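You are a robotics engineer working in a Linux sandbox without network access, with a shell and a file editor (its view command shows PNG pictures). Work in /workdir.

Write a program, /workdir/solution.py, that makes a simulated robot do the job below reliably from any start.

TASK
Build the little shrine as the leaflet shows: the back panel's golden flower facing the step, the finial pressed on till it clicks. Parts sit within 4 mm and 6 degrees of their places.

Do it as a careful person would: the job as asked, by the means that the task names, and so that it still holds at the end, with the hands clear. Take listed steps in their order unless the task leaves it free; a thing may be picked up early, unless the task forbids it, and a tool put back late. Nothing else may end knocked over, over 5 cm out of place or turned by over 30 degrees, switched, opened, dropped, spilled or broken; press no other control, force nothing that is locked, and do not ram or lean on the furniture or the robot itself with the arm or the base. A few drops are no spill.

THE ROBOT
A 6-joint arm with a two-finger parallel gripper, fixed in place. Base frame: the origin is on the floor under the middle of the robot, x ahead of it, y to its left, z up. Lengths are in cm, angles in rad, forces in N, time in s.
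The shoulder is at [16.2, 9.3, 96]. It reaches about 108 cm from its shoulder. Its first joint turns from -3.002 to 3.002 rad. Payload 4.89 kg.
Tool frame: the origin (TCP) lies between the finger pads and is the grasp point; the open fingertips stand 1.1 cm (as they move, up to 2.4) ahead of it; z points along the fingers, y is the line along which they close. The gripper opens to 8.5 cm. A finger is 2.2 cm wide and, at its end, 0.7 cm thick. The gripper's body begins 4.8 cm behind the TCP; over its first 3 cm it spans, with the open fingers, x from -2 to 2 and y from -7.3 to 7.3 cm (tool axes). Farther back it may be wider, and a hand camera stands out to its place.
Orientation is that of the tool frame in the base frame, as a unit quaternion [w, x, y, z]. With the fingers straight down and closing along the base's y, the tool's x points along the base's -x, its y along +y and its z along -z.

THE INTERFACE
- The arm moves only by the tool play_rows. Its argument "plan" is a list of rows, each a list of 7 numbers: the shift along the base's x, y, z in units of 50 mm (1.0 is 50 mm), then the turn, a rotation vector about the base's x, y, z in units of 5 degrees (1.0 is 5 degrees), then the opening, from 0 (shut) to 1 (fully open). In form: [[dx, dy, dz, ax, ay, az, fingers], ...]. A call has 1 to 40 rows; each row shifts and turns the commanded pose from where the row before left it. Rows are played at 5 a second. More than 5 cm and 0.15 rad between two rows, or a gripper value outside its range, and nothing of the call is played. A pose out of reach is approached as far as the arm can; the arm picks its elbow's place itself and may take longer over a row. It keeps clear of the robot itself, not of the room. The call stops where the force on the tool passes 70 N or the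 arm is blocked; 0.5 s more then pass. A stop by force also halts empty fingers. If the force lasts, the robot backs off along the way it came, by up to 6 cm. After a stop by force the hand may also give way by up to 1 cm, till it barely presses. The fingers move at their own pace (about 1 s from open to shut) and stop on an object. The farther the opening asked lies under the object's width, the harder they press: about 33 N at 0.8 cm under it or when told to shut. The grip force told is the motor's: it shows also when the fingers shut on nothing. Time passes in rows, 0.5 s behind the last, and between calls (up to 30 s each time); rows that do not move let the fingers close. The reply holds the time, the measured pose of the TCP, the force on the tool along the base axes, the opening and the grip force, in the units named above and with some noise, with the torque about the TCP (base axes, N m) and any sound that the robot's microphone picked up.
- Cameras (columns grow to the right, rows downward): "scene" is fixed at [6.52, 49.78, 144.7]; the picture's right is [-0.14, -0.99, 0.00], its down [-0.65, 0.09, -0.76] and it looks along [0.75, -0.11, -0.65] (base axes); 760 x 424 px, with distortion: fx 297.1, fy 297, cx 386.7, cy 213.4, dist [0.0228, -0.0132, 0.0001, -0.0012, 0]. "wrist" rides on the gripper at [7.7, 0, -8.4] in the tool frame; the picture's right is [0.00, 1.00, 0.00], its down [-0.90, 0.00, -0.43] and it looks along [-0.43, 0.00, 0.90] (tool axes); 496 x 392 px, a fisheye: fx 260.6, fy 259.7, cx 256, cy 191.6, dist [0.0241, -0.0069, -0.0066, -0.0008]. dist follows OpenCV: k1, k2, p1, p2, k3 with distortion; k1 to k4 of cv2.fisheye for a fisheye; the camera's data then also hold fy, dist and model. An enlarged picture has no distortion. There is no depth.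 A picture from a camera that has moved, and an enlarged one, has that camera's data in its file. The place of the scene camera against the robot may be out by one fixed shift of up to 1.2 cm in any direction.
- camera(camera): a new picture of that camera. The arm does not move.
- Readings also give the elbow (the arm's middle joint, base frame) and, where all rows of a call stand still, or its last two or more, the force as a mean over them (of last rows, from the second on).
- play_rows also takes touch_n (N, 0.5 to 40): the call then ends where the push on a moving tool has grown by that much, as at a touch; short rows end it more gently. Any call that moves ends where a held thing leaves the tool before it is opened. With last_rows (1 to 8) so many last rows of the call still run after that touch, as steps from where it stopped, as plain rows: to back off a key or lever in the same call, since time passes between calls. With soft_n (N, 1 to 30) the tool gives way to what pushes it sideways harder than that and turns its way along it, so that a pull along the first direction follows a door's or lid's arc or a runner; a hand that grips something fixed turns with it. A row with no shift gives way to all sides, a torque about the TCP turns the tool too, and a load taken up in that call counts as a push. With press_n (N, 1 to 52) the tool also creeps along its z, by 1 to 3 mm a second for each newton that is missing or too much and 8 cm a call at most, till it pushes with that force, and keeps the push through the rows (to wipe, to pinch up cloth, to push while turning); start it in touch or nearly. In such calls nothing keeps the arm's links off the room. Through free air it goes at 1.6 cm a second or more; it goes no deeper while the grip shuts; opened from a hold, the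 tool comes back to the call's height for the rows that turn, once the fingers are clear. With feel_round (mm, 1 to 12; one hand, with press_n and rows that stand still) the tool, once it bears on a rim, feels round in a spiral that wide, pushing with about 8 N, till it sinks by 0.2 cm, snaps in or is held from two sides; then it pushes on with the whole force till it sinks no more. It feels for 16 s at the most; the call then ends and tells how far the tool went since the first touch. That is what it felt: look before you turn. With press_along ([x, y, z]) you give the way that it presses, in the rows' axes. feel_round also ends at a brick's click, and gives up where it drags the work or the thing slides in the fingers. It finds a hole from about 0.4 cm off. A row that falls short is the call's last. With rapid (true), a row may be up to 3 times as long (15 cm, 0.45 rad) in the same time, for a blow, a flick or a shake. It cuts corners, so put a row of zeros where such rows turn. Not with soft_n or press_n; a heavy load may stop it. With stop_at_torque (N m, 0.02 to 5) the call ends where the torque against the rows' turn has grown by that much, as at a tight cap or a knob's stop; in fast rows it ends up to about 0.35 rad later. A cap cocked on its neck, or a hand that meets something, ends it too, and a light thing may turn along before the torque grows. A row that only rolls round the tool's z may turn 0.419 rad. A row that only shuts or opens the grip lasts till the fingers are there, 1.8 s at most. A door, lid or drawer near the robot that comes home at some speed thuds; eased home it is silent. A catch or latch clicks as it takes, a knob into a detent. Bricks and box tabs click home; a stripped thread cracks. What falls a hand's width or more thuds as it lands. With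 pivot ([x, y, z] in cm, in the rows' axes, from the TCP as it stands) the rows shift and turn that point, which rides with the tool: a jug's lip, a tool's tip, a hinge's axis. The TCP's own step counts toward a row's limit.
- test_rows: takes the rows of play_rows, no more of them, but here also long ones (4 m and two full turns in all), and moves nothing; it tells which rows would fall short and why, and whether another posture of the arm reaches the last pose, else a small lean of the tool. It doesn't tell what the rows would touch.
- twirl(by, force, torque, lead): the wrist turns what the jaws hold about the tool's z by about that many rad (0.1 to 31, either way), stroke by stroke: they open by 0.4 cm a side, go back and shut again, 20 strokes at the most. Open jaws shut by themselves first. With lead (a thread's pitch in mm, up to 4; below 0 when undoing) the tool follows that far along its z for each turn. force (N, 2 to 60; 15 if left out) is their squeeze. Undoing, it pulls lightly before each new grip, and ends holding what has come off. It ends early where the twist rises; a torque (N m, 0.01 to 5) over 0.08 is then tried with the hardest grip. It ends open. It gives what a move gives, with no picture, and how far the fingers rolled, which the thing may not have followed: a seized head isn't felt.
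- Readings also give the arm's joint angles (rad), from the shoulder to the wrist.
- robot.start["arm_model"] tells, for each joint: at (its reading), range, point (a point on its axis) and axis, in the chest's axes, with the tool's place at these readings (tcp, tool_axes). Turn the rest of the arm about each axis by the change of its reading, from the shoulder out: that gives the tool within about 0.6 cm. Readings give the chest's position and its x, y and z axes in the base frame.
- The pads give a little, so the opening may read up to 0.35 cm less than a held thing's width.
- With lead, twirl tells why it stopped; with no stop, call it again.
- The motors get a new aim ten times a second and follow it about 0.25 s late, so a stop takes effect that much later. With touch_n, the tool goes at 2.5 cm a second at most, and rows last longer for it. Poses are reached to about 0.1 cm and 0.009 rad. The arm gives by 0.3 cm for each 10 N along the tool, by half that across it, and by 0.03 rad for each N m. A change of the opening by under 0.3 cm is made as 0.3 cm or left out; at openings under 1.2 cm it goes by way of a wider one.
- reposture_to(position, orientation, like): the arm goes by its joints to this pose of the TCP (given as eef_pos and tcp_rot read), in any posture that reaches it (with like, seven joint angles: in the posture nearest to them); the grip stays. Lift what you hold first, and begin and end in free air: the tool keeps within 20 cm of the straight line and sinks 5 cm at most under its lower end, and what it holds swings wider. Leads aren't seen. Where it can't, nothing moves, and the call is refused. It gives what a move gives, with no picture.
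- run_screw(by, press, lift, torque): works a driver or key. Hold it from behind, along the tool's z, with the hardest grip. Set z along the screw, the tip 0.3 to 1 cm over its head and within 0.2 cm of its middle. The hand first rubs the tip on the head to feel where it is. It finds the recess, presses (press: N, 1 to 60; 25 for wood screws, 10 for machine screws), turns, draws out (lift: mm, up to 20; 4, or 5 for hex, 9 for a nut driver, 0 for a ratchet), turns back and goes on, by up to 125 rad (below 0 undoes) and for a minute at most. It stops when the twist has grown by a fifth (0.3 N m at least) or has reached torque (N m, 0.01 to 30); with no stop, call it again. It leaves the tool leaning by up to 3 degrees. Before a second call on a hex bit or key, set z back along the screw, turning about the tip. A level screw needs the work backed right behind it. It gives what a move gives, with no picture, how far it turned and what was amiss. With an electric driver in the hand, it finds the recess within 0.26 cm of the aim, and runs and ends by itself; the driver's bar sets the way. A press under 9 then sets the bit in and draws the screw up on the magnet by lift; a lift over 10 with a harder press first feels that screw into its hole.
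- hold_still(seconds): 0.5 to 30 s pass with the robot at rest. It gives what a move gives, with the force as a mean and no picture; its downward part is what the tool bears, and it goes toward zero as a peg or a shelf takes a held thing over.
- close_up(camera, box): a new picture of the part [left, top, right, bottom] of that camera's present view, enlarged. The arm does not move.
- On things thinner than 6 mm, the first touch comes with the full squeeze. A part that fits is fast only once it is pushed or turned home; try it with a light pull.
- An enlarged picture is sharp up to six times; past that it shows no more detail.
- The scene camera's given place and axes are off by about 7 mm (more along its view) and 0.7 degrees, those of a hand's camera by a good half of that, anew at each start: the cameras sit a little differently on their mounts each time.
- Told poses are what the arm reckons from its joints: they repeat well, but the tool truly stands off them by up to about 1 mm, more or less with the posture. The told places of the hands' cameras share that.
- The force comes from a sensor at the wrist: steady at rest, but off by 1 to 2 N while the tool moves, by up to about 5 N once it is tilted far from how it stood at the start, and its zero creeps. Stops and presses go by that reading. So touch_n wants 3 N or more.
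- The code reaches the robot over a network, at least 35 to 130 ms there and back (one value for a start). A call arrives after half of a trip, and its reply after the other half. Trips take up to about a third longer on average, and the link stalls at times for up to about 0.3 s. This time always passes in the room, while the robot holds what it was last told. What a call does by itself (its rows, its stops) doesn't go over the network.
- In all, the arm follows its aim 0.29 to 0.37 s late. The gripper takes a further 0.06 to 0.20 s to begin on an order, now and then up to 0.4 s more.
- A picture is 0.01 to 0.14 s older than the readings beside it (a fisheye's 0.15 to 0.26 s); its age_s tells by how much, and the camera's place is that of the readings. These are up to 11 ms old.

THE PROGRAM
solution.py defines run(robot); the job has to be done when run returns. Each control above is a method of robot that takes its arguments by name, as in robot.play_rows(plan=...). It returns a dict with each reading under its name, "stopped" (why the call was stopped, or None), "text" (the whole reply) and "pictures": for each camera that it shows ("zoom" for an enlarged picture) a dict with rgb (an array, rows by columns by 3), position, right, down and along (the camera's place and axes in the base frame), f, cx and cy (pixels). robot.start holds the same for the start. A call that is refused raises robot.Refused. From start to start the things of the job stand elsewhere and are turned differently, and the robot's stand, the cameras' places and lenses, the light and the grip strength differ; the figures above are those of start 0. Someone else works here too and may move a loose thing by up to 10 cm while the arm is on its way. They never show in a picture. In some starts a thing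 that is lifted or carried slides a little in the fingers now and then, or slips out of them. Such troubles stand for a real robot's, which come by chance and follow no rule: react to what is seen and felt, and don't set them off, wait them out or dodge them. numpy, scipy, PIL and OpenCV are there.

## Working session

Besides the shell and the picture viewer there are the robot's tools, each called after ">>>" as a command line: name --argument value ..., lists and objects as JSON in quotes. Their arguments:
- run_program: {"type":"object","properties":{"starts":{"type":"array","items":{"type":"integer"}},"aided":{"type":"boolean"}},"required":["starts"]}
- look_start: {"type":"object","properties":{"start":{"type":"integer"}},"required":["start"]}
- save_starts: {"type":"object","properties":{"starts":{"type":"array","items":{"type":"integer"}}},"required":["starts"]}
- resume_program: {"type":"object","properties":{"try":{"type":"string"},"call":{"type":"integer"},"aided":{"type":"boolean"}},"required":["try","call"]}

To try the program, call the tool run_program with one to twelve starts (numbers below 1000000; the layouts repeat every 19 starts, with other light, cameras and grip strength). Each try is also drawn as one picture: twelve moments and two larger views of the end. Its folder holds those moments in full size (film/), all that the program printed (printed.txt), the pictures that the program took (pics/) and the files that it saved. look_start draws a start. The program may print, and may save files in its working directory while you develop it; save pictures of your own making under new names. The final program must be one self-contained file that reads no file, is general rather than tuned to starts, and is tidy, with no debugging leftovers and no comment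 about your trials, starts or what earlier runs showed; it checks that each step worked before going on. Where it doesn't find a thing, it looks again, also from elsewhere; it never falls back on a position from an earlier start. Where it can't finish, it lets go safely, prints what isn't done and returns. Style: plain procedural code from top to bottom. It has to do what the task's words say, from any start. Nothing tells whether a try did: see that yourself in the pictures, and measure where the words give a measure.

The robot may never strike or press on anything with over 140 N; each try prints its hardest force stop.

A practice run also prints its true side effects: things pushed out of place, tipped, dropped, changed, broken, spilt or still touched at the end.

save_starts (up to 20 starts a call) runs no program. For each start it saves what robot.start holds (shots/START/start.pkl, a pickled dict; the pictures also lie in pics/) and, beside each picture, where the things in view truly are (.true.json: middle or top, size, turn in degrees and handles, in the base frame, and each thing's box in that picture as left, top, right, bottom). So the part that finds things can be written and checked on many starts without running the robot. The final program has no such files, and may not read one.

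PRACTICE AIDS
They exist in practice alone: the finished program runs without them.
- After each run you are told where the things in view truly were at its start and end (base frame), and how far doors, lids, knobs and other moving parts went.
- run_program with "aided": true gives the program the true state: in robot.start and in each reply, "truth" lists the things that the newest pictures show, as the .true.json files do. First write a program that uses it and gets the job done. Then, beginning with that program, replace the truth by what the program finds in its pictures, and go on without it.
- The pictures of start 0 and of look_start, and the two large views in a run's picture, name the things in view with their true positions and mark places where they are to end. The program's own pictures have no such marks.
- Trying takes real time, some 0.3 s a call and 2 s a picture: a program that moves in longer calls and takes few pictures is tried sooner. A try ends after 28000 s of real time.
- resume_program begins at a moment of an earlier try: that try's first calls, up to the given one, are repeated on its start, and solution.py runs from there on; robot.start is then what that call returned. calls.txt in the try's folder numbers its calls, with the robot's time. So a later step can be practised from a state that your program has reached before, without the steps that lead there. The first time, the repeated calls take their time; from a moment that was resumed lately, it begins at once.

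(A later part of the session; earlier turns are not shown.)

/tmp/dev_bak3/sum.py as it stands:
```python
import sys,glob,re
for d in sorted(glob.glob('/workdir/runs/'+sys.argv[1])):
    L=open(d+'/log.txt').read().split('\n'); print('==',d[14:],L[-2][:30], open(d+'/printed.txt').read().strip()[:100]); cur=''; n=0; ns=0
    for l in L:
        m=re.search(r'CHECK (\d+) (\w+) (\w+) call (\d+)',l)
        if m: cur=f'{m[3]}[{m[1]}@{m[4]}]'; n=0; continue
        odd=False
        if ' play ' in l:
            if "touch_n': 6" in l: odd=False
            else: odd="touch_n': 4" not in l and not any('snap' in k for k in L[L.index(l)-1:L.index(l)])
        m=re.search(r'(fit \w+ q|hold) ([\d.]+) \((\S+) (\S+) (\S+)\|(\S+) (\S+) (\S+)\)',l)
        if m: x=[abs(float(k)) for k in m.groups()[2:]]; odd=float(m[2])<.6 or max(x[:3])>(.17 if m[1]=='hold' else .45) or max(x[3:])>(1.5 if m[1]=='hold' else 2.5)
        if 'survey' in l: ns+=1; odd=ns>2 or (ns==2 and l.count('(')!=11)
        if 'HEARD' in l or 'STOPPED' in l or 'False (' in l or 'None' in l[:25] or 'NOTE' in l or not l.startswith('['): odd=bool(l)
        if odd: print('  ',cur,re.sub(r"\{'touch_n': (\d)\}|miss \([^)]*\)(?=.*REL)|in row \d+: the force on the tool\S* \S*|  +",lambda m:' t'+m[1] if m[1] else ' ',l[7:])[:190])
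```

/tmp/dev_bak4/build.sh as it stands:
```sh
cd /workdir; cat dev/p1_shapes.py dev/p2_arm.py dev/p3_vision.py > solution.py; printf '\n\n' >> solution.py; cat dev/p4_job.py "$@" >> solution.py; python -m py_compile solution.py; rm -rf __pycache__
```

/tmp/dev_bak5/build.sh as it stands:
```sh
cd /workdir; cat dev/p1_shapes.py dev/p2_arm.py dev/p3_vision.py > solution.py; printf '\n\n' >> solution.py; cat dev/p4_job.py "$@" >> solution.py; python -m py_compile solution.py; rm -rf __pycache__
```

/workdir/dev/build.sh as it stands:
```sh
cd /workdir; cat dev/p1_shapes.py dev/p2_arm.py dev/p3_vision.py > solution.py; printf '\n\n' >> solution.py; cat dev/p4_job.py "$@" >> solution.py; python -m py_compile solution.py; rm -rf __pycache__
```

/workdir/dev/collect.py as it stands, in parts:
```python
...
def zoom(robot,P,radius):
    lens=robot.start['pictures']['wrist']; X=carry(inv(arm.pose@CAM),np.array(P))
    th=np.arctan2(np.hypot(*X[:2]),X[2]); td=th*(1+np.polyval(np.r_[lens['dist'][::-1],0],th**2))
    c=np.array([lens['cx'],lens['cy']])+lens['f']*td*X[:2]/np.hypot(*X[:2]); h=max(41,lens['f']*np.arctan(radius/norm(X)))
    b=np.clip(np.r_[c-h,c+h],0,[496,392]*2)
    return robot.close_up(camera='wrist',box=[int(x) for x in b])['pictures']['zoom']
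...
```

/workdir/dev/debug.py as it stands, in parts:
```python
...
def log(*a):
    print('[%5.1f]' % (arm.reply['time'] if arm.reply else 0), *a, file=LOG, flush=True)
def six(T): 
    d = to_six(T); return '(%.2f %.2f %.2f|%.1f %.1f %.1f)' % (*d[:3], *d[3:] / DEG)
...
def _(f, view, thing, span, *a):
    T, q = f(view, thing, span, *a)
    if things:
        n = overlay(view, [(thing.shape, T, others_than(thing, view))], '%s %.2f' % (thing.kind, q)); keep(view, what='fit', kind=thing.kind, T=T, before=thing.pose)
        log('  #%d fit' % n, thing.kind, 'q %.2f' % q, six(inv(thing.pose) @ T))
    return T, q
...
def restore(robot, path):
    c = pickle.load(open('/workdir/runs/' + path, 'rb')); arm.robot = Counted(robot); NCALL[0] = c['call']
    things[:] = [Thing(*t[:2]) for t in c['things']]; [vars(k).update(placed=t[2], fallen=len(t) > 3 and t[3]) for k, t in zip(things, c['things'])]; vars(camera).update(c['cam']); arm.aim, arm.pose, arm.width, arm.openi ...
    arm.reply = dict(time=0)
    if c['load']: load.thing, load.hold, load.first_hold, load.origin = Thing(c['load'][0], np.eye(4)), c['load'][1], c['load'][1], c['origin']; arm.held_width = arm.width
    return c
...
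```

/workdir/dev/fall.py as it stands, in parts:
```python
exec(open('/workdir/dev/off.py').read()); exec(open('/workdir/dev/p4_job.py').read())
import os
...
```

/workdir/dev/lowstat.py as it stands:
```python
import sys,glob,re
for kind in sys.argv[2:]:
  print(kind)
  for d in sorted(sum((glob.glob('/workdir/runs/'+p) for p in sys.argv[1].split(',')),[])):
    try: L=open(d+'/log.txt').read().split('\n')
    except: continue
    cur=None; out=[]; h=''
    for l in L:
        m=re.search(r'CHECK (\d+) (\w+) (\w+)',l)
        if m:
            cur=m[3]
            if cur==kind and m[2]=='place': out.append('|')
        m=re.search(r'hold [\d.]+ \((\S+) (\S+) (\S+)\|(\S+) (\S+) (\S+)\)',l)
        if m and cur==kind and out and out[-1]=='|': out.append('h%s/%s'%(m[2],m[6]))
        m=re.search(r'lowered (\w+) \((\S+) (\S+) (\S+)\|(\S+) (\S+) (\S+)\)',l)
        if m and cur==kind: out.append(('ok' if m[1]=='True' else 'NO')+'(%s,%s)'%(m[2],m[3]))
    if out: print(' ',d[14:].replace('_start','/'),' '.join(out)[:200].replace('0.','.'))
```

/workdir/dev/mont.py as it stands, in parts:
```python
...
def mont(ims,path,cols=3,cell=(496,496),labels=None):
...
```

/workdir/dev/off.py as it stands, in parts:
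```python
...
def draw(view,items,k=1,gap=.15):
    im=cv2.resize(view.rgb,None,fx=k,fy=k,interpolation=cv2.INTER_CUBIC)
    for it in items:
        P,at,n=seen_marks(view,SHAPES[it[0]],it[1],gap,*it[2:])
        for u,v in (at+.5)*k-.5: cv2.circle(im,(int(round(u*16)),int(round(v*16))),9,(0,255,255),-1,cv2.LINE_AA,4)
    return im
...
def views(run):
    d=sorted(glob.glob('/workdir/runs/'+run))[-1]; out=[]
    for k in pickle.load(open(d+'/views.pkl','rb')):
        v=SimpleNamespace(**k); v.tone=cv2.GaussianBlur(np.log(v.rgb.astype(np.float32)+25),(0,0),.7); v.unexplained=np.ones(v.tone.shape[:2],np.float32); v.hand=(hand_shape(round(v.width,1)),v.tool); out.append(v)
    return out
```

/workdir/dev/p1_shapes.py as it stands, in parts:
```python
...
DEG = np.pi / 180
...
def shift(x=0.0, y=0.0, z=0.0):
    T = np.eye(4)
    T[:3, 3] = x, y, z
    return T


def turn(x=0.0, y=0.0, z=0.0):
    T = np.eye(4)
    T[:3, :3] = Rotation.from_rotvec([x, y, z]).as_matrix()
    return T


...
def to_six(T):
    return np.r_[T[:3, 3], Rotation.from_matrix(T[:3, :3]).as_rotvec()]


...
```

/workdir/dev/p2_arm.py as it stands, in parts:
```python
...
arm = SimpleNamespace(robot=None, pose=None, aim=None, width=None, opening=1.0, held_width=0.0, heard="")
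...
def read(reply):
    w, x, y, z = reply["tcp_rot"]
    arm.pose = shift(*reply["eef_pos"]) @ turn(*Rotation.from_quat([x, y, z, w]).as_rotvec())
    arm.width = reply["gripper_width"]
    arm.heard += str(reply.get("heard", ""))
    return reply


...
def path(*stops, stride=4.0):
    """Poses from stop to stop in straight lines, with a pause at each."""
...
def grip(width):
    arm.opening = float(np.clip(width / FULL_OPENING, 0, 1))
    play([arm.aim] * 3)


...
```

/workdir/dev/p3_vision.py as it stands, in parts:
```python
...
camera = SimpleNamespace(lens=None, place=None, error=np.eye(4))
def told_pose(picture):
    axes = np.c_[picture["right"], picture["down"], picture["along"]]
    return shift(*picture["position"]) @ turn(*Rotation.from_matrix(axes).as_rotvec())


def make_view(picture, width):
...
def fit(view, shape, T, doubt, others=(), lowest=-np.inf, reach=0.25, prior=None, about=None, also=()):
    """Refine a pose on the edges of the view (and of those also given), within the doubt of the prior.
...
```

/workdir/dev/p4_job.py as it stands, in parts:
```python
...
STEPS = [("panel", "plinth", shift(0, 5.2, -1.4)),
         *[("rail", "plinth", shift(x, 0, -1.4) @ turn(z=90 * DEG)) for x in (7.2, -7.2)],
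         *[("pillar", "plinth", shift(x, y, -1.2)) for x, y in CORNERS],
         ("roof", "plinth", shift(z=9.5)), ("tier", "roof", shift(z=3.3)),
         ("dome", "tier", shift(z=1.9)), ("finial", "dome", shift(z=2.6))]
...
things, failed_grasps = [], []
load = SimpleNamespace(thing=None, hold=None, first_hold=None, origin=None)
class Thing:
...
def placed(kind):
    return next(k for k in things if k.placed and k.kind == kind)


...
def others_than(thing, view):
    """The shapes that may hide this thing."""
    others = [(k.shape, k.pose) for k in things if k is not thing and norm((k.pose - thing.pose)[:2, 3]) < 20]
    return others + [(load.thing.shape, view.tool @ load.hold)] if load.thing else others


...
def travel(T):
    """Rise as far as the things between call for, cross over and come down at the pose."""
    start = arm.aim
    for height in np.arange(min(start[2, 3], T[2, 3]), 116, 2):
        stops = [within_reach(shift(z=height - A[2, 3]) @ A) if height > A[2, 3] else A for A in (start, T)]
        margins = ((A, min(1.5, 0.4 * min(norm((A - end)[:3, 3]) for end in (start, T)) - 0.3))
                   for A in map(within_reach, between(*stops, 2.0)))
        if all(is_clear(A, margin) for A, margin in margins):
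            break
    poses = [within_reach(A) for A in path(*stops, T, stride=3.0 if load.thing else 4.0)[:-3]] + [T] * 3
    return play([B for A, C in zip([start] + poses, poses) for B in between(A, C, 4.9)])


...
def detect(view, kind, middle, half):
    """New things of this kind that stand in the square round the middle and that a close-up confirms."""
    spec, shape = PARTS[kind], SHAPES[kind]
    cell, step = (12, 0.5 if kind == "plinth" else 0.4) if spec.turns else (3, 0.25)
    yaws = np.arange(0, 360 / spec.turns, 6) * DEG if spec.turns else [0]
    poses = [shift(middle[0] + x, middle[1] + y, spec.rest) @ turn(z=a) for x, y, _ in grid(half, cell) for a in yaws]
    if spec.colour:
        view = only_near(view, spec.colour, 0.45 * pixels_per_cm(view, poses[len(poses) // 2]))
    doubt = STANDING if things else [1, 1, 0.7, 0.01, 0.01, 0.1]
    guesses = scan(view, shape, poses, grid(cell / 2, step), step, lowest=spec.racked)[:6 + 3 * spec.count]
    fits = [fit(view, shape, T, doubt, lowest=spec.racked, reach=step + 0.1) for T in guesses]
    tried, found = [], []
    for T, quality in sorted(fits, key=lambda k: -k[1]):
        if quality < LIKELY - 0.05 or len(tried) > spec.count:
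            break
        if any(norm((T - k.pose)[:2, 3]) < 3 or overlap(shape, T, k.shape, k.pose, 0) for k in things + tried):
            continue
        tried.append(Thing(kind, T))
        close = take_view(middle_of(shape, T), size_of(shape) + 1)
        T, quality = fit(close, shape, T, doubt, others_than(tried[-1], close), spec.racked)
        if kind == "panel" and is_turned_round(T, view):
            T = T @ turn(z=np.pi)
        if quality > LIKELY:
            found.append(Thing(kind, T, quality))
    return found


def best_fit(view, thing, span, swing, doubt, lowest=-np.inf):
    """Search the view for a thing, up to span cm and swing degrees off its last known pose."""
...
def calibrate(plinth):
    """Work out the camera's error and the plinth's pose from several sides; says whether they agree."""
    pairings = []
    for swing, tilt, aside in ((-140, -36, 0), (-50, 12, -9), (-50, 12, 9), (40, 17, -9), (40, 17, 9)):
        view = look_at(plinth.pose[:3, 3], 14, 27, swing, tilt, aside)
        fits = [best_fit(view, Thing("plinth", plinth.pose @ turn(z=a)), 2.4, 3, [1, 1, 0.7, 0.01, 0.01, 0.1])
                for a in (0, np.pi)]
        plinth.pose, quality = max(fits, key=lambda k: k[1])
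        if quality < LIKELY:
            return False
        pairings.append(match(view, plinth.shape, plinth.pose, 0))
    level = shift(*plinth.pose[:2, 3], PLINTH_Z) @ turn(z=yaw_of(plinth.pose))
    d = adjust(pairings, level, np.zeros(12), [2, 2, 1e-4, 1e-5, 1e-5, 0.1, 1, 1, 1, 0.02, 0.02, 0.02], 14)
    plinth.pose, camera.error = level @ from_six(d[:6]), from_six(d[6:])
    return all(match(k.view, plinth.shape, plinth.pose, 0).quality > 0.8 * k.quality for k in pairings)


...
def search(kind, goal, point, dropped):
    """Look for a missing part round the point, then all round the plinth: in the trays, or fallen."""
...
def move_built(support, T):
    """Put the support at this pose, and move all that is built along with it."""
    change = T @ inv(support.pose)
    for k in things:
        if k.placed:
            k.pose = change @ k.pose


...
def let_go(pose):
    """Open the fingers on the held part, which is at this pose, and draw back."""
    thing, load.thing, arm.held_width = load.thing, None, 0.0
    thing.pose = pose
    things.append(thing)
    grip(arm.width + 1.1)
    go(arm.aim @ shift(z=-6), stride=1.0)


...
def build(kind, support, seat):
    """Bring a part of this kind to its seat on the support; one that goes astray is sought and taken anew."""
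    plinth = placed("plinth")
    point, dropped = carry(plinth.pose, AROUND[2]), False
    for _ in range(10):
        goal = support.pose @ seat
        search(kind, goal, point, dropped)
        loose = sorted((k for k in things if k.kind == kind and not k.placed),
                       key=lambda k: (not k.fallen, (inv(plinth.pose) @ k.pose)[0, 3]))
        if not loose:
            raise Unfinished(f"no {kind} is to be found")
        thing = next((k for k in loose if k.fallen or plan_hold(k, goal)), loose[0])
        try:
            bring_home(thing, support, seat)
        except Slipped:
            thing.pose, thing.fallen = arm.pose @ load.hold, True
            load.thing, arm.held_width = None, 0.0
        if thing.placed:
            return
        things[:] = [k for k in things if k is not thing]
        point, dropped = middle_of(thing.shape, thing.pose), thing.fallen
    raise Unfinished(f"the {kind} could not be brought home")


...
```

View /tmp/a.png

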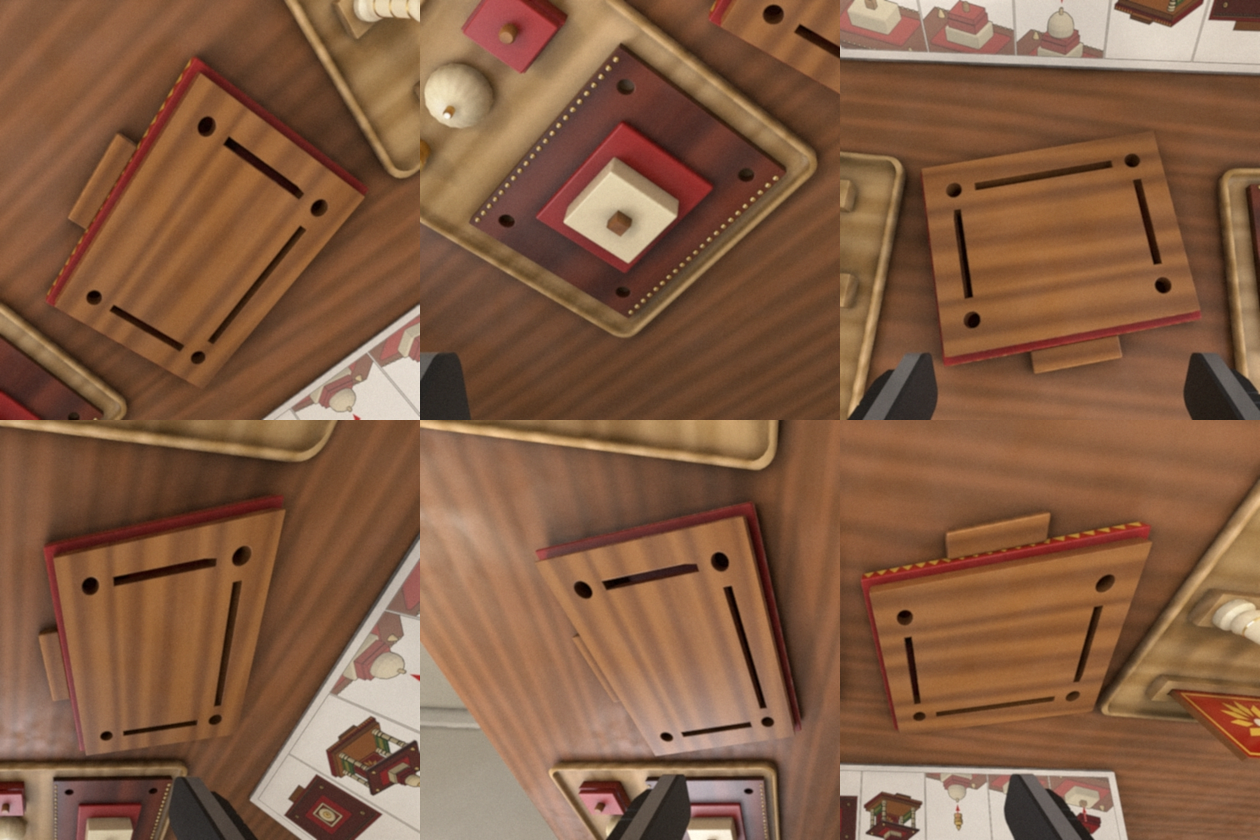

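```bash
cd /workdir && cat > dev/recal.py <<'E'
exec(open('/workdir/dev/off.py').read()); exec(open('/workdir/dev/p4_job.py').read())
import json,os,re
from PIL import Image
def pic(f):
    j=json.load(open(f[:-3]+'json')); j['rgb']=np.array(Image.open(f).convert('RGB')); return j
def recal(d,verbose=True,first=0):
    global look_at
    F=sorted(glob.glob(d+'/pics/*zoom.png')); w=pic(d+'/pics/000_wrist.png')
    camera.place=PLACE if 'PLACE' in globals() else None
    P=[pic(f) for f in F[:30]]
    idx=[i for i in range(1,len(P)) if norm(np.subtract(P[i]['position'],P[i-1]['position']))>1][first:first+5]
    m=re.search(r'calibrate \w+ \((\S+) (\S+) \S+\|\S+ \S+ (\S+)\) (.*)',open(d+'/log.txt').read())
    V=[make_view(P[i],8.5) for i in idx]; it=iter(V); look_at=lambda *a:next(it)
    camera.error=np.eye(4); things.clear()
    pl=Thing('plinth',shift(float(m[1]),float(m[2]),77)@turn(z=float(m[3])*DEG))
    return V,pl
PLACE=views('030_start100')[0]; PLACE=inv(PLACE.tool)@PLACE.told
E
cat > /tmp/e11.py <<'E'
exec(open('/workdir/dev/recal.py').read())
m0=match; Q=[]
def match(*a):
    r=m0(*a)
    if sys._getframe(1).f_code.co_name in('calibrate','<genexpr>'): Q.append(round(float(r.quality),2))
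    return r
for d in sorted(glob.glob('/workdir/runs/030*')):
    V,pl=recal(d); Q.clear(); ok=calibrate(pl); e=to_six(camera.error)
    print(d[-3:],ok,Q[:5],[round(float(m0(v,pl.shape,pl.pose,0).quality),2) for v in V],e[:3].round(2),(e[3:]/DEG).round(2))
    if not ok:
        mont([Image.fromarray(draw(v,[('plinth',pl.pose)],gap=.4)) for v in V],'/tmp/a.png',cols=3,cell=(496,496))
        for v in V: print('   ',to_six(inv(pl.pose)@fit(v,pl.shape,pl.pose,[1,1,.7,.01,.01,.1])[0]).round(3),v.tool[:3,3].round(1))
E
python /tmp/e11.py; head -14 runs/030_start104/calls.txt | tr '\n' ';'
```

```text
100 True [0.84, 0.84, 0.88, 0.86, 0.88] [0.84, 0.82, 0.85, 0.84, 0.84] [-0.14 -0.03  0.09] [-0.42  0.29  0.04]
101 True [0.87, 0.83, 0.84, 0.83, 0.86] [0.87, 0.8, 0.81, 0.83, 0.85] [-0.11  0.2   0.11] [-0.11  0.08  0.33]
102 True [0.85, 0.79, 0.74, 0.8, 0.82] [0.84, 0.78, 0.74, 0.76, 0.82] [ 0.07 -0.59 -0.41] [-0.26  0.12 -0.31]
103 True [0.9, 0.86, 0.82, 0.86, 0.88] [0.86, 0.82, 0.81, 0.83, 0.84] [ 0.2  -0.5   0.04] [ 0.    0.09 -0.05]
104 False [0.79, 0.84, 0.71, 0.8, 0.76] [0.74, 0.82, 0.56, 0.75, 0.75] [-0.4  -0.    0.15] [0.15 0.25 0.07]
    [-0.024 -0.025 -0.013  0.    -0.    -0.001] [61.5  1.8 91.2]
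    [-0.009  0.001  0.055 -0.001  0.001  0.   ] [59.8  4.7 94.2]
    [-0.023  0.091  0.026  0.002  0.001  0.   ] [71.8 18.6 94.2]
    [ 0.006  0.002 -0.06  -0.001  0.002  0.001] [72.2  0.1 93.9]
    [ 0.024  0.004 -0.021 -0.001  0.     0.001] [58.2 11.8 93.7]
105 True [0.83, 0.8, 0.82, 0.81, 0.84] [0.75, 0.71, 0.76, 0.8, 0.76] [-0.46 -0.01 -0.41] [-0.36 -0.1   0.33]
106 True [0.86, 0.79, 0.79, 0.8, 0.82] [0.83, 0.79, 0.74, 0.79, 0.82] [-0.07 -0.06 -0.93] [-0.16 -0.16 -0.03]
107 True [0.86, 0.87, 0.9, 0.84, 0.9] [0.83, 0.88, 0.89, 0.84, 0.89] [ 0.04 -0.18  0.23] [0.26 0.01 0.43]
1 2.5 s play_rows;2 2.6 s close_up;3 8.0 s close_up;4 8.2 s close_up;5 14.0 s play_rows;6 14.1 s close_up;7 19.4 s play_rows;8 19.5 s close_up;9 22.0 s play_rows;10 22.1 s close_up;11 26.1 s play_rows;12 26.2 s close_up;13 28.7 s play_rows;14 28.8 s close_up;
```

```bash
cd /workdir && python - <<'E'
import sys; sys.path.insert(0,'dev'); from ed import sub
sub('p4_job.py','np.arange(min(start[2, 3], T[2, 3]), 116, 2)','np.arange(min(start[2, 3], T[2, 3], 115), 116, 2)')
sub('p4_job.py','''    return all(match(k.view, plinth.shape, plinth.pose, 0).quality > 0.8 * k.quality for k in pairings)
''','''    play_of_arm = [0.2, 0.2, 0.2, 0.005, 0.005, 0.005]
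    return all(fit(k.view, plinth.shape, plinth.pose, play_of_arm)[1] > 0.8 * k.quality for k in pairings)
''')
sub('p4_job.py','T, quality = fit(close, shape, T, doubt, others_than(tried[-1], close), spec.racked)','T, quality = best_fit(close, tried[-1], 0.6, 0, doubt, spec.racked)')
sub('p4_job.py','''            thing.pose, thing.fallen = arm.pose @ load.hold, True
            load.thing, arm.held_width = None, 0.0
''','''            thing.fallen = True
            let_go(arm.pose @ load.hold)
''')
sub('p4_job.py','''    thing, load.thing, arm.held_width = load.thing, None, 0.0
    thing.pose = pose
    things.append(thing)
    grip(arm.width + 1.1)
''','''    thing, width = load.thing, arm.held_width
    load.thing, arm.held_width, thing.pose = None, 0.0, pose
    things.append(thing)
    grip(width + 1.1)
''')
sub('debug.py','''    if things:
        n = overlay''','''    if things and thing in things:
        n = overlay''')
E
python /tmp/e11.py | cut -c1-12 | tr '\n' ' '; grep -n "Slipped" dev/p4_job.py; sed -n '/^def pick/,/^def fit_hold/p' dev/p4_job.py | tail -14
```

```text
100 True [0. 101 True [0. 102 True [0. 103 True [0. 104 True [0. 105 True [0. 106 True [0. 107 True [0. 585:        except Slipped:
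642:            with suppress(Slipped, robot.Refused):
        failed_grasps.append(T)
        grip(width + 1.6)
        go(arm.aim @ shift(z=-7))
        return False
    things.remove(thing)
    x, _, z, _, pitch, _ = to_six(hold @ grasp)
    load.hold = load.first_hold = shift(x, 0, z) @ turn(y=pitch) @ inv(grasp)
    load.thing, load.origin = thing, arm.pose @ load.hold
    arm.held_width, arm.heard = arm.width, ""
    go(shift(z=3.5) @ arm.aim, stride=0.5)
    return True


def fit_hold():
```

```bash
cd /workdir && sh dev/build.sh dev/debug.py; rm -rf /tmp/dev_bak6; cp -r dev /tmp/dev_bak6
```

```text
(no output)
```

>>> run_program --starts '[104,108,109,110,111,112,113,114,115,116]' --aided true

```text
start 104: the program ran to its end; ended at 448 s after 246 calls; force stops 0; side effects: none; picture: runs/031_start104/film.png
truly, at the start (base frame, cm): shrine plinth middle [67.8, 8.8, 75.5], turned -31.0 degrees; shrine pillar middle [43.1, 28.4, 80.9], turned -47.0 degrees; shrine pillar middle [46.2, 25.1, 80.9], turned -47.0 degrees; shrine pillar middle [49.3, 21.8, 80.9], turned -47.0 degrees; shrine pillar middle [52.3, 18.5, 80.9], turned -47.0 degrees; green side rail middle [38.8, 20.6, 76.9], turned 43.0 degrees; green side rail middle [44.3, 14.7, 76.9], turned 43.0 degrees; painted back panel middle [53.6, 28.9, 79.4], turned -47.0 degrees; shrine roof middle [86.4, -8.8, 76.6], turned -41.0 degrees; square tower tier middle [73.2, -14.5, 75.9], turned -41.0 degrees; ribbed tower dome middle [78.2, -18.9, 76.2], turned -41.0 degrees; small tower finial middle [82.7, -22.9, 76.3], turned -41.0 degrees; shrine pillar tray middle [46.6, 22.4, 74.9], turned -47.0 degrees; little shrine leaflet middle [86.9, 29.4, 87.3], turned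 -44.0 degrees
truly, at the end (base frame, cm): shrine plinth middle [67.8, 8.8, 75.5], turned -31.0 degrees; shrine pillar middle [77.1, 10.3, 82.0], turned -47.0 degrees; shrine pillar middle [64.8, 17.7, 82.0], turned -47.0 degrees; shrine pillar middle [71.8, 1.4, 82.0], turned -47.0 degrees; shrine pillar middle [59.5, 8.8, 82.1], turned -47.0 degrees; green side rail middle [74.5, 5.8, 78.0], turned 59.0 degrees; painted back panel middle [71.0, 14.0, 80.5], turned -31.0 degrees; shrine roof middle [68.2, 9.5, 88.6], turned -31.0 degrees; square tower tier middle [68.2, 9.5, 91.2], turned -121.0 degrees; ribbed tower dome middle [68.2, 9.5, 93.4], turned -39.0 degrees; small tower finial middle [68.2, 9.5, 96.1], turned -40.0 degrees; shrine roof tray middle [83.2, -12.4, 74.6], turned -41.0 degrees; little shrine leaflet middle [86.9, 29.4, 87.3], turned -44.0 degrees; shrine pillar tray middle [46.7, 22.4, 74.9], turned -47.0 degrees
The shrine is built.

start 108: the program ran to its end; ended at 449 s after 240 calls; force stops 0; side effects: none; picture: runs/031_start108/film.png
truly, at the start (base frame, cm): shrine plinth middle [80.9, -0.3, 75.5], turned -45.0 degrees; shrine pillar middle [57.7, 21.8, 80.9], turned -44.0 degrees; shrine pillar middle [61.0, 18.7, 80.9], turned -44.0 degrees; shrine pillar middle [64.2, 15.6, 80.9], turned -44.0 degrees; shrine pillar middle [67.5, 12.5, 80.9], turned -44.0 degrees; green side rail middle [53.8, 13.7, 76.9], turned 46.0 degrees; green side rail middle [59.6, 8.2, 76.9], turned 46.0 degrees; painted back panel middle [68.1, 22.9, 79.4], turned -44.0 degrees; shrine roof middle [100.3, -15.0, 76.6], turned -40.0 degrees; square tower tier middle [87.2, -21.0, 75.9], turned -40.0 degrees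; ribbed tower dome middle [92.4, -25.3, 76.2], turned -40.0 degrees; small tower finial middle [97.0, -29.1, 76.3], turned -40.0 degrees
truly, at the end (base frame, cm): shrine plinth middle [80.9, -0.3, 75.5], turned -45.0 degrees; shrine pillar middle [90.2, -1.1, 82.0], turned -44.0 degrees; shrine pillar middle [80.1, 9.1, 82.0], turned -44.0 degrees; shrine pillar middle [82.9, -8.5, 82.1], turned -44.0 degrees; shrine pillar middle [72.7, 1.8, 82.0], turned -44.0 degrees; green side rail middle [76.5, 5.4, 78.0], turned 45.0 degrees; shrine roof middle [81.4, 0.3, 88.6], turned -45.0 degrees; square tower tier middle [81.4, 0.3, 91.2], turned -45.0 degrees; ribbed tower dome middle [81.3, 0.3, 93.4], turned -39.0 degrees; small tower finial middle [81.3, 0.3, 96.1], turned -39.0 degrees; shrine roof tray middle [97.2, -18.7, 74.6], turned -40.0 degrees; little shrine leaflet middle [101.5, 23.5, 87.3], turned -50.0 degrees; shrine pillar tray middle [61.5, 16.1, 74.9], turned -44.0 degrees
The shrine is built.

start 109: the program ran to its end; ended at 458 s after 264 calls; force stops 0; side effects: none; picture: runs/031_start109/film.png
truly, at the start (base frame, cm): shrine plinth middle [70.0, 11.1, 75.5], turned -30.0 degrees; shrine pillar middle [48.3, 33.8, 80.9], turned -45.0 degrees; shrine pillar middle [51.4, 30.6, 80.9], turned -45.0 degrees; shrine pillar middle [54.6, 27.4, 80.9], turned -45.0 degrees; shrine pillar middle [57.8, 24.2, 80.9], turned -45.0 degrees; green side rail middle [44.2, 25.8, 76.9], turned 45.0 degrees; green side rail middle [49.9, 20.2, 76.9], turned 45.0 degrees; painted back panel middle [58.7, 34.6, 79.4], turned -45.0 degrees; shrine roof middle [92.8, -5.6, 76.6], turned -53.0 degrees; square tower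 tier middle [78.6, -8.4, 75.9], turned -53.0 degrees; ribbed tower dome middle [82.7, -13.8, 76.2], turned -53.0 degrees; small tower finial middle [86.3, -18.6, 76.3], turned -53.0 degrees; shrine pillar tray middle [52.0, 27.9, 74.9], turned -45.0 degrees
truly, at the end (base frame, cm): shrine plinth middle [70.0, 11.1, 75.5], turned -30.0 degrees; shrine pillar middle [79.2, 12.7, 82.0], turned -45.0 degrees; shrine pillar middle [66.9, 20.0, 82.0], turned -45.0 degrees; shrine pillar middle [74.0, 3.8, 82.1], turned -45.0 degrees; shrine pillar middle [61.6, 11.1, 82.1], turned -45.0 degrees; painted back panel middle [73.0, 16.4, 80.5], turned -30.0 degrees; shrine roof middle [70.4, 11.9, 88.6], turned -30.0 degrees; square tower tier middle [70.4, 11.9, 91.2], turned -120.0 degrees; ribbed tower dome middle [70.4, 12.0, 93.4], turned -38.0 degrees; small tower finial middle [70.4, 12.0, 96.1], turned -53.0 degrees; shrine roof tray middle [88.9, -8.5, 74.6], turned -53.0 degrees; little shrine leaflet middle [90.4, 34.4, 87.3], turned -48.0 degrees; shrine pillar tray middle [51.9, 28.0, 74.9], turned -45.0 degrees
The shrine is built.

start 110: the program ran to its end; ended at 458 s after 241 calls; force stops 0; side effects: none; picture: runs/031_start110/film.png
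truly, at the start (base frame, cm): shrine plinth middle [77.5, 13.9, 75.5], turned -48.0 degrees; shrine pillar middle [55.3, 33.8, 80.9], turned -45.0 degrees; shrine pillar middle [58.5, 30.6, 80.9], turned -45.0 degrees; shrine pillar middle [61.7, 27.4, 80.9], turned -45.0 degrees; shrine pillar middle [64.9, 24.2, 80.9], turned -45.0 degrees; green side rail middle [51.3, 25.8, 76.9], turned 45.0 degrees; green side rail middle [56.9, 20.2, 76.9], turned 45.0 degrees; painted back panel middle [65.8, 34.6, 79.4], turned -45.0 degrees; shrine roof middle [98.9, -3.3, 76.6], turned -44.0 degrees; square tower tier middle [85.4, -8.3, 75.9], turned -44.0 degrees; ribbed tower dome middle [90.2, -13.0, 76.2], turned -44.0 degrees; small tower finial middle [94.5, -17.1, 76.3], turned -44.0 degrees
truly, at the end (base frame, cm): shrine plinth middle [77.5, 13.9, 75.5], turned -48.0 degrees; shrine pillar middle [86.8, 12.7, 82.0], turned -45.0 degrees; shrine pillar middle [77.2, 23.4, 82.0], turned -44.0 degrees; shrine pillar middle [79.1, 5.7, 82.1], turned -45.0 degrees; shrine pillar middle [69.4, 16.4, 82.1], turned -45.0 degrees; green side rail middle [82.9, 9.2, 78.0], turned 42.0 degrees; green side rail middle [73.3, 19.9, 78.0], turned 42.0 degrees; painted back panel middle [82.0, 18.0, 80.5], turned -48.0 degrees; shrine roof middle [78.1, 14.5, 88.6], turned -47.0 degrees; square tower tier middle [78.1, 14.5, 91.2], turned -48.0 degrees; ribbed tower dome middle [78.1, 14.4, 93.4], turned -45.0 degrees; small tower finial middle [78.1, 14.4, 96.1], turned -44.0 degrees; shrine roof tray middle [95.5, -6.7, 74.6], turned -44.0 degrees; little shrine leaflet middle [97.3, 34.7, 87.3], turned -41.0 degrees; shrine pillar tray middle [59.1, 27.9, 74.9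], turned -45.0 degrees
The shrine is built.

start 111: the program ran to its end; ended at 454 s after 240 calls; force stops 0; side effects: none; picture: runs/031_start111/film.png
truly, at the start (base frame, cm): shrine plinth middle [78.6, 13.3, 75.5], turned -36.0 degrees; shrine pillar middle [53.5, 32.8, 80.9], turned -40.0 degrees; shrine pillar middle [56.9, 29.9, 80.9], turned -40.0 degrees; shrine pillar middle [60.4, 27.0, 80.9], turned -40.0 degrees; shrine pillar middle [63.8, 24.1, 80.9], turned -40.0 degrees; green side rail middle [50.1, 24.5, 76.9], turned 50.0 degrees; green side rail middle [56.2, 19.4, 76.9], turned 50.0 degrees; painted back panel middle [63.8, 34.6, 79.4], turned -40.0 degrees; shrine roof middle [98.1, -6.0, 76.6], turned -29.0 degrees; square tower tier middle [86.3, -14.3, 75.9], turned -29.0 degrees; ribbed tower dome middle [92.1, -17.5, 76.2], turned -29.0 degrees; small tower finial middle [97.4, -20.5, 76.3], turned -29.0 degrees; shrine pillar tray middle [57.7, 27.3, 74.9], turned -40.0 degrees; little shrine leaflet middle [95.0, 32.1, 87.3], turned -43.0 degrees
truly, at the end (base frame, cm): shrine plinth middle [78.6, 13.3, 75.5], turned -36.0 degrees; shrine pillar middle [88.0, 14.1, 82.0], turned -40.0 degrees; shrine pillar middle [76.3, 22.5, 82.0], turned -40.0 degrees; shrine pillar middle [70.2, 14.1, 82.0], turned -40.0 degrees; green side rail middle [73.3, 18.2, 78.0], turned 54.0 degrees; painted back panel middle [82.2, 18.3, 80.5], turned -36.0 degrees; shrine roof middle [79.0, 14.1, 88.6], turned -36.0 degrees; square tower tier middle [79.0, 14.1, 91.2], turned -36.0 degrees; ribbed tower dome middle [79.0, 14.2, 93.4], turned -30.0 degrees; small tower finial middle [79.0, 14.2, 96.1],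 turned -29.0 degrees; little shrine leaflet middle [95.0, 32.1, 87.3], turned -43.0 degrees; shrine roof tray middle [95.7, -10.2, 74.6], turned -29.0 degrees; shrine pillar tray middle [57.7, 27.3, 74.9], turned -40.0 degrees
The shrine is built.

start 112: the program ran to its end; ended at 448 s after 244 calls; force stops 0; side effects: none; picture: runs/031_start112/film.png
truly, at the start (base frame, cm): shrine plinth middle [82.5, 2.1, 75.5], turned -35.0 degrees; shrine pillar middle [57.4, 22.2, 80.9], turned -43.0 degrees; shrine pillar middle [60.7, 19.1, 80.9], turned -43.0 degrees; shrine pillar middle [64.0, 16.1, 80.9], turned -43.0 degrees; shrine pillar middle [67.4, 13.0, 80.9], turned -43.0 degrees; green side rail middle [53.7, 14.0, 76.9], turned 47.0 degrees; green side rail middle [59.6, 8.6, 76.9], turned 47.0 degrees; painted back panel middle [67.8, 23.5, 79.4], turned -43.0 degrees; shrine roof middle [104.1, -15.1, 76.6], turned -37.0 degrees; square tower tier middle [91.3, -21.7, 75.9], turned -37.0 degrees; ribbed tower dome middle [96.6, -25.7, 76.2], turned -37.0 degrees; small tower finial middle [101.4, -29.4, 76.3], turned -37.0 degrees; shrine pillar tray middle [61.4, 16.5, 74.9], turned -43.0 degrees
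truly, at the end (base frame, cm): shrine plinth middle [82.5, 2.1, 75.5], turned -35.0 degrees; shrine pillar middle [91.9, 2.9, 82.0], turned -43.0 degrees; shrine pillar middle [80.1, 11.3, 82.0], turned -43.0 degrees; shrine pillar middle [85.9, -5.5, 82.1], turned -43.0 degrees; shrine pillar middle [74.1, 2.8, 82.0], turned -43.0 degrees; green side rail middle [88.9, -1.3, 78.0], turned 55.0 degrees; painted back panel middle [86.0, 7.1, 80.5], turned -35.0 degrees; shrine roof middle [83.0, 2.9, 88.6], turned -35.0 degrees; square tower tier middle [83.0, 2.9, 91.2], turned -35.0 degrees; ribbed tower dome middle [83.0, 3.0, 93.4], turned -37.0 degrees; small tower finial middle [83.0, 3.0, 96.1], turned -23.0 degrees; shrine roof tray middle [101.2, -18.9, 74.6], turned -37.0 degrees; little shrine leaflet middle [101.0, 19.8, 87.3], turned -44.0 degrees; shrine pillar tray middle [61.4, 16.5, 74.9], turned -43.0 degrees
The shrine is built.

start 113: the program ran to its end; ended at 447 s after 241 calls; force stops 0; side effects: none; picture: runs/031_start113/film.png
truly, at the start (base frame, cm): shrine plinth middle [82.6, 8.0, 75.5], turned -44.0 degrees; shrine pillar middle [56.5, 27.6, 80.9], turned -40.0 degrees; shrine pillar middle [60.0, 24.7, 80.9], turned -40.0 degrees; shrine pillar middle [63.4, 21.9, 80.9], turned -40.0 degrees; shrine pillar middle [66.9, 19.0, 80.9], turned -40.0 degrees; green side rail middle [53.2, 19.3, 76.9], turned 50.0 degrees; green side rail middle [59.3, 14.2, 76.9], turned 50.0 degrees; painted back panel middle [66.8, 29.4, 79.4], turned -40.0 degrees; shrine roof middle [104.2, -6.6, 76.6], turned -47.0 degrees; square tower tier middle [90.5, -11.0, 75.9], turned -47.0 degrees; ribbed tower dome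 middle [95.0, -15.9, 76.2], turned -47.0 degrees; small tower finial middle [99.1, -20.3, 76.3], turned -47.0 degrees; shrine pillar tray middle [60.7, 22.1, 74.9], turned -40.0 degrees
truly, at the end (base frame, cm): shrine plinth middle [82.6, 8.0, 75.5], turned -44.0 degrees; shrine pillar middle [92.0, 7.3, 82.0], turned -40.0 degrees; shrine pillar middle [81.7, 17.4, 82.1], turned -40.0 degrees; shrine pillar middle [84.7, -0.1, 82.1], turned -39.0 degrees; shrine pillar middle [74.5, 9.9, 82.1], turned -40.0 degrees; green side rail middle [88.4, 3.6, 78.0], turned 46.0 degrees; painted back panel middle [86.9, 12.3, 80.5], turned -44.0 degrees; shrine roof middle [83.3, 8.6, 88.6], turned -44.0 degrees; square tower tier middle [83.3, 8.5, 91.2], turned -44.0 degrees; ribbed tower dome middle [83.3, 8.6, 93.4], turned -47.0 degrees; small tower finial middle [83.3, 8.6, 96.1], turned -47.0 degrees; shrine roof tray middle [100.7, -9.9, 74.6], turned -47.0 degrees; little shrine leaflet middle [103.1, 28.5, 87.3], turned -35.0 degrees
The shrine is built.

start 114: the program ran to its end; ended at 466 s after 245 calls; force stops 0; side effects: none; picture: runs/031_start114/film.png
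truly, at the start (base frame, cm): shrine plinth middle [85.1, 12.7, 75.5], turned -50.0 degrees; shrine pillar middle [61.4, 33.3, 80.9], turned -47.0 degrees; shrine pillar middle [64.5, 30.0, 80.9], turned -47.0 degrees; shrine pillar middle [67.6, 26.8, 80.9], turned -47.0 degrees; shrine pillar middle [70.7, 23.5, 80.9], turned -47.0 degrees; green side rail middle [57.1, 25.5, 76.9], turned 43.0 degrees; green side rail middle [62.6, 19.7, 76.9], turned 43.0 degrees; painted back panel middle [71.9, 33.9, 79.4], turned -47.0 degrees; shrine roof middle [108.1, -3.3, 76.6], turned -45.0 degrees; square tower tier middle [94.5, -8.1, 75.9], turned -45.0 degrees; ribbed tower dome middle [99.3, -12.9, 76.2], turned -45.0 degrees; small tower finial middle [103.5, -17.1, 76.3], turned -45.0 degrees; shrine pillar tray middle [65.0, 27.4, 74.9], turned -47.0 degrees
truly, at the end (base frame, cm): shrine plinth middle [85.1, 12.7, 75.5], turned -50.0 degrees; shrine pillar middle [94.4, 11.1, 82.0], turned -47.0 degrees; shrine pillar middle [85.1, 22.1, 82.0], turned -46.0 degrees; shrine pillar middle [86.4, 4.4, 82.0], turned -47.0 degrees; shrine pillar middle [77.2, 15.4, 82.0], turned -47.0 degrees; green side rail middle [90.4, 7.8, 78.0], turned 40.0 degrees; green side rail middle [81.1, 18.8, 78.0], turned 40.0 degrees; painted back panel middle [89.8, 16.6, 80.5], turned -50.0 degrees; shrine roof middle [85.7, 13.2, 88.6], turned -50.0 degrees; square tower tier middle [85.7, 13.1, 91.2], turned -50.0 degrees; ribbed tower dome middle [85.7, 13.1, 93.4], turned -45.0 degrees; small tower finial middle [85.7, 13.1, 96.1], turned -45.0 degrees; shrine roof tray middle [104.7, -6.7, 74.6], turned -45.0 degrees; little shrine leaflet middle [105.6, 33.2,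 87.3], turned -39.0 degrees; shrine pillar tray middle [64.9, 27.4, 74.9], turned -47.0 degrees
The shrine is built.

start 115: the program ran to its end; ended at 499 s after 264 calls; force stops 0; side effects: none; picture: runs/031_start115/film.png
truly, at the start (base frame, cm): shrine plinth middle [72.7, 12.4, 75.5], turned -41.0 degrees; shrine pillar middle [48.3, 33.8, 80.9], turned -45.0 degrees; shrine pillar middle [51.4, 30.6, 80.9], turned -45.0 degrees; shrine pillar middle [54.6, 27.4, 80.9], turned -45.0 degrees; shrine pillar middle [57.8, 24.2, 80.9], turned -45.0 degrees; green side rail middle [44.2, 25.8, 76.9], turned 45.0 degrees; green side rail middle [49.9, 20.2, 76.9], turned 45.0 degrees; painted back panel middle [58.7, 34.6, 79.4], turned -45.0 degrees; shrine roof middle [93.9, -5.4, 76.6], turned -56.0 degrees; square tower tier middle [79.7, -7.5, 75.9], turned -56.0 degrees; ribbed tower dome middle [83.4, -13.1, 76.2], turned -56.0 degrees; small tower finial middle [86.8, -18.1, 76.3], turned -56.0 degrees; shrine pillar tray middle [52.0, 27.9, 74.9], turned -45.0 degrees
truly, at the end (base frame, cm): shrine plinth middle [72.6, 12.4, 75.5], turned -41.0 degrees; shrine pillar middle [82.1, 12.3, 82.0], turned -45.0 degrees; shrine pillar middle [71.2, 21.7, 82.0], turned -45.0 degrees; shrine pillar middle [75.3, 4.4, 82.1], turned -45.0 degrees; shrine pillar middle [64.4, 13.9, 82.1], turned -45.0 degrees; green side rail middle [78.6, 8.3, 78.0], turned 49.0 degrees; green side rail middle [67.8, 17.8, 78.0], turned 49.0 degrees; painted back panel middle [76.7, 17.0, 80.5], turned -41.0 degrees; shrine roof middle [73.3, 13.1, 88.6], turned -41.0 degrees; square tower tier middle [73.3, 13.0, 91.2], turned -41.0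 degrees; ribbed tower dome middle [73.4, 13.0, 93.4], turned -41.0 degrees; small tower finial middle [73.4, 13.0, 96.1], turned -56.0 degrees; shrine roof tray middle [90.0, -8.1, 74.6], turned -56.0 degrees; little shrine leaflet middle [92.2, 31.7, 87.3], turned -42.0 degrees
The shrine is built.

start 116: the program ran to its end; ended at 467 s after 267 calls; force stops 0; side effects: none; picture: runs/031_start116/film.png
truly, at the start (base frame, cm): shrine plinth middle [76.9, 10.9, 75.5], turned -44.0 degrees; shrine pillar middle [54.4, 33.8, 80.9], turned -48.0 degrees; shrine pillar middle [57.4, 30.5, 80.9], turned -48.0 degrees; shrine pillar middle [60.4, 27.2, 80.9], turned -48.0 degrees; shrine pillar middle [63.5, 23.8, 80.9], turned -48.0 degrees; green side rail middle [49.9, 26.0, 76.9], turned 42.0 degrees; green side rail middle [55.3, 20.1, 76.9], turned 42.0 degrees; painted back panel middle [64.8, 34.2, 79.4], turned -48.0 degrees; shrine roof middle [100.7, -4.0, 76.6], turned -43.0 degrees; square tower tier middle [87.3, -9.4, 75.9], turned -43.0 degrees; ribbed tower dome middle [92.2, -13.9, 76.2], turned -43.0 degrees; small tower finial middle [96.6, -18.0, 76.3], turned -43.0 degrees; shrine pillar tray middle [57.8, 27.8, 74.9], turned -48.0 degrees
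truly, at the end (base frame, cm): shrine plinth middle [76.9, 10.9, 75.5], turned -44.0 degrees; shrine pillar middle [86.3, 10.4, 82.0], turned -48.0 degrees; shrine pillar middle [75.9, 20.3, 82.0], turned -47.0 degrees; shrine pillar middle [79.1, 2.8, 82.1], turned -48.0 degrees; shrine pillar middle [68.7, 12.8, 82.0], turned -48.0 degrees; green side rail middle [72.3, 16.5, 78.0], turned 46.0 degrees; painted back panel middle [81.1, 15.3, 80.5], turned -44.0 degrees; shrine roof middle [77.5, 11.6, 88.6], turned -44.0 degrees; square tower tier middle [77.5, 11.6, 91.2], turned -44.0 degrees; ribbed tower dome middle [77.5, 11.6, 93.4], turned -43.0 degrees; small tower finial middle [77.5, 11.6, 96.1], turned -43.0 degrees; shrine roof tray middle [97.4, -7.5, 74.6], turned -43.0 degrees; little shrine leaflet middle [97.8, 32.2, 87.3], turned -43.0 degrees
The shrine is built.
```

```bash
cd /workdir; python dev/sum.py '031*' 10 | cut -c1-150 | grep -v "HEARD snap" | head -70; grep -h "survey" runs/031*/log.txt | grep "#1 " | cut -c18-200 | sed 's/([^)]*)//g'; grep -h "HEARD snap" runs/03[01]*/log.txt | awk '{printf "%s ", $(NF-2)}'; python dev/lowstat.py '030*,031*' panel rail pillar roof tier dome finial | grep -v "^  " | tr '\n' ' '; python dev/lowstat.py '030*,031*' panel rail pillar roof tier dome finial | grep NO
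```

```text
== 031_start104 [447.0] end 39.553605824 The shrine is built.
   tier[17@184]  #43 hold 0.77 (0.01 0.02 -0.20|-0.7 0.0 0.0) 4.6 true-est [-0.11 0.01 0.11] tilt 0/1
   finial[21@224]  #54 hold 0.76 (0.01 0.05 -0.22|-0.1 -0.0 0.0) 1.84 true-est [-0.06 0.01 0.2 ] tilt 0/0
== 031_start108 [447.8] end 40.504227309 The shrine is built.
== 031_start109 [457.4] end 41.759149858 The shrine is built.
   rail[3@67]  #8 hold 0.92 (0.01 0.04 -0.36|-0.1 -0.2 0.0) 0.6 true-est [ 0.02 -0.1 0. ] tilt 0/0
   rail[3@67]  lowered False (0.00 -0.04 0.55|-0.1 0.3 -0.1) NOTE
   rail[3@67]  #11 hold 0.91 (0.04 0.00 -0.56|0.0 -1.0 0.0) 0.6 true-est [ 0.11 -0.13 0.03] tilt 1/1
== 031_start110 [456.8] end 40.033168074 The shrine is built.
   pillar[13@150]  #33 hold 0.59 (-0.01 -0.04 -0.04|-0.2 0.3 0.0) 2.17 true-est [-0.12 -0.05 0.02] tilt 0/0
== 031_start111 [453.0] end 39.696548858 The shrine is built.
   pillar[9@112]  #23 hold 0.56 (0.03 -0.06 0.03|-0.4 -0.1 0.0) 2.16 true-est [ 0.17 -0.02 -0.06] tilt 1/0
== 031_start112 [447.0] end 39.818859419 The shrine is built.
== 031_start113 [446.4] end 40.941228206 The shrine is built.
   rail[3@62]  #8 hold 0.78 (0.09 -0.02 -0.49|0.1 -2.1 -0.0) 0.61 true-est [ 0.02 -0.05 -0.16] tilt 1/2
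   rail[3@62]  lowered True (-0.03 -0.04 0.24|0.0 -0.2 0.0) NOTE
   pillar[13@149]  #34 hold 0.59 (-0.03 -0.11 -0.02|-0.4 0.3 -0.0) 2.18 true-est [-0.1 0.01 -0.02] tilt 0/0
   roof[15@169]  #39 hold 0.8 (-0.03 0.03 -0.61|1.4 0.0 -0.1) 5.6 true-est [ 0.03 -0.02 -0.01] tilt 2/2
   roof[15@169]  #41 fit plinth q 0.56 (0.02 -0.01 -0.00|-0.0 0.0 0.1)
   tier[17@187]  #45 hold 0.81 (-0.03 -0.04 -0.26|-1.1 0.0 0.0) 4.61 true-est [ 0. -0.06 0.14] tilt 0/1
== 031_start114 [464.4] end 40.491297655 The shrine is built.
   panel[1@43]  #3 hold 0.53 (-0.09 -0.06 -0.02|-0.2 0.2 -0.0) 0.61 true-est [ 0.01 -0.02 -0.04] tilt 0/0
   pillar[11@133]  #28 hold 0.59 (-0.04 -0.06 -0.06|-0.2 0.3 0.0) 2.16 true-est [-0.02 -0.02 0.05] tilt 0/0
== 031_start115 [497.4] end 48.631129615 The shrine is built.
     false plinth 0.83 [73.47 13.88]
   panel[1@48]  #3 hold 0.79 (0.06 -0.00 -0.24|0.1 -0.4 -0.0) 0.6 true-est [-0.02 0.04 -0.02] tilt 0/1
   tier[17@189]  STOPPED stopped in row 5: the held thing left the tool; the commanded pose is now the measured one [80.08, -8.19, 90.5] call 190
   tier[17@189]  play {} False miss (0.05 -0.13 3.15|-0.3 -0.3 -0.0) F [-0.3 0.4 -1.4] [ 0.06 0.03 -0.02] ['out of reach, approached as far as the arm
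   tier[17@189]  #44 fallen tier q 0.68 at [ 18.4 -11.1 -1. ] lean 0 bottom 74.50 true-est [-0.06 0.04 -0.06] tilt 0 8s
   tier[17@189]  plan tier yaw -145 tilt 45u -> yaw -131 tilt 45u NOTE
== 031_start116 [465.9] end 40.96520833 The shrine is built.
 pan68 pil75 pil75 pil75 pil70 rai91 rai78 roo76 tie60 dom73 fin71
 pan75 pil78 pil73 pil76 pil78 rai89 rai77 roo77 tie80 dom77 fin78
 pan72 pil79 pil79 pil77 pil79 rai83 rai89 roo82 tie80 dom77 fin73
 pan67 pil72 pil75 pil72 pil66 rai77 rai82 roo73 tie64 dom75 fin69
 pan71 pil75 pil73 pil75 pil73 rai84 rai86 roo83 tie64 dom77 fin71
 pan77 pil77 pil78 pil77 pil78 rai78 rai89 roo85 tie73 dom80 fin74
 pan73 pil71 pil73 pil73 pil69 rai84 rai72 roo76 tie73 dom76 fin72
 pan69 pil71 pil73 pil70 pil73 rai81 rai69 roo73 tie66 dom78 fin67
 pan70 pil74 pil73 pil74 pil70 rai92 rai75 roo72 tie70 dom81 fin72
 pan75 pil74 pil77 pil77 pil76 rai86 rai78 roo77 tie73 dom81 fin75
10 17 snap 17 10 10 10 17 10 17 10 17 10 10 10 10 10 panel rail pillar roof tier dome finial   031/109 | h.04/.0 NO(.00,-.04) ok(.03,-.03) | h.04/.0 ok(-.01,-.01)
```

```bash
cd /workdir && grep "CHECK" runs/031_start116/log.txt | cut -c9- | tr '\n' ';'; cat > dev/exp4.py <<'E'


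def run(robot):
    c = restore(robot, '031_start116/check6.pkl'); read(robot.start); arm.aim = arm.pose
    p = placed('plinth'); true = p.pose; move_built(p, p.pose @ shift(-4, -5) @ turn(z=10 * DEG))
    for kind, support, seat in STEPS[sum(k.placed for k in things) - 1:][:2]:
        try: build(kind, placed(support), seat)
        except Exception: log(traceback.format_exc()[-400:]); print('EXC'); break
    print(six(inv(true) @ p.pose)); log('end', time.process_time())
E
sh dev/build.sh dev/debug.py dev/exp4.py
```

```text
CHECK 0 build panel call 39;CHECK 1 place panel call 47;CHECK 2 build rail call 62;CHECK 3 place rail call 72;CHECK 4 build rail call 83;CHECK 5 place rail call 89;CHECK 6 build pillar call 99;CHECK 7 place pillar call 106;CHECK 8 build pillar call 117;CHECK 9 place pillar call 124;CHECK 10 build pillar call 136;CHECK 11 place pillar call 142;CHECK 12 build pillar call 153;CHECK 13 place pillar call 160;CHECK 14 build roof call 172;CHECK 15 place roof call 179;CHECK 16 build tier call 190;CHECK 17 place tier call 200;CHECK 18 build dome call 214;CHECK 19 place dome call 223;CHECK 20 build finial call 237;CHECK 21 place finial call 244;
```

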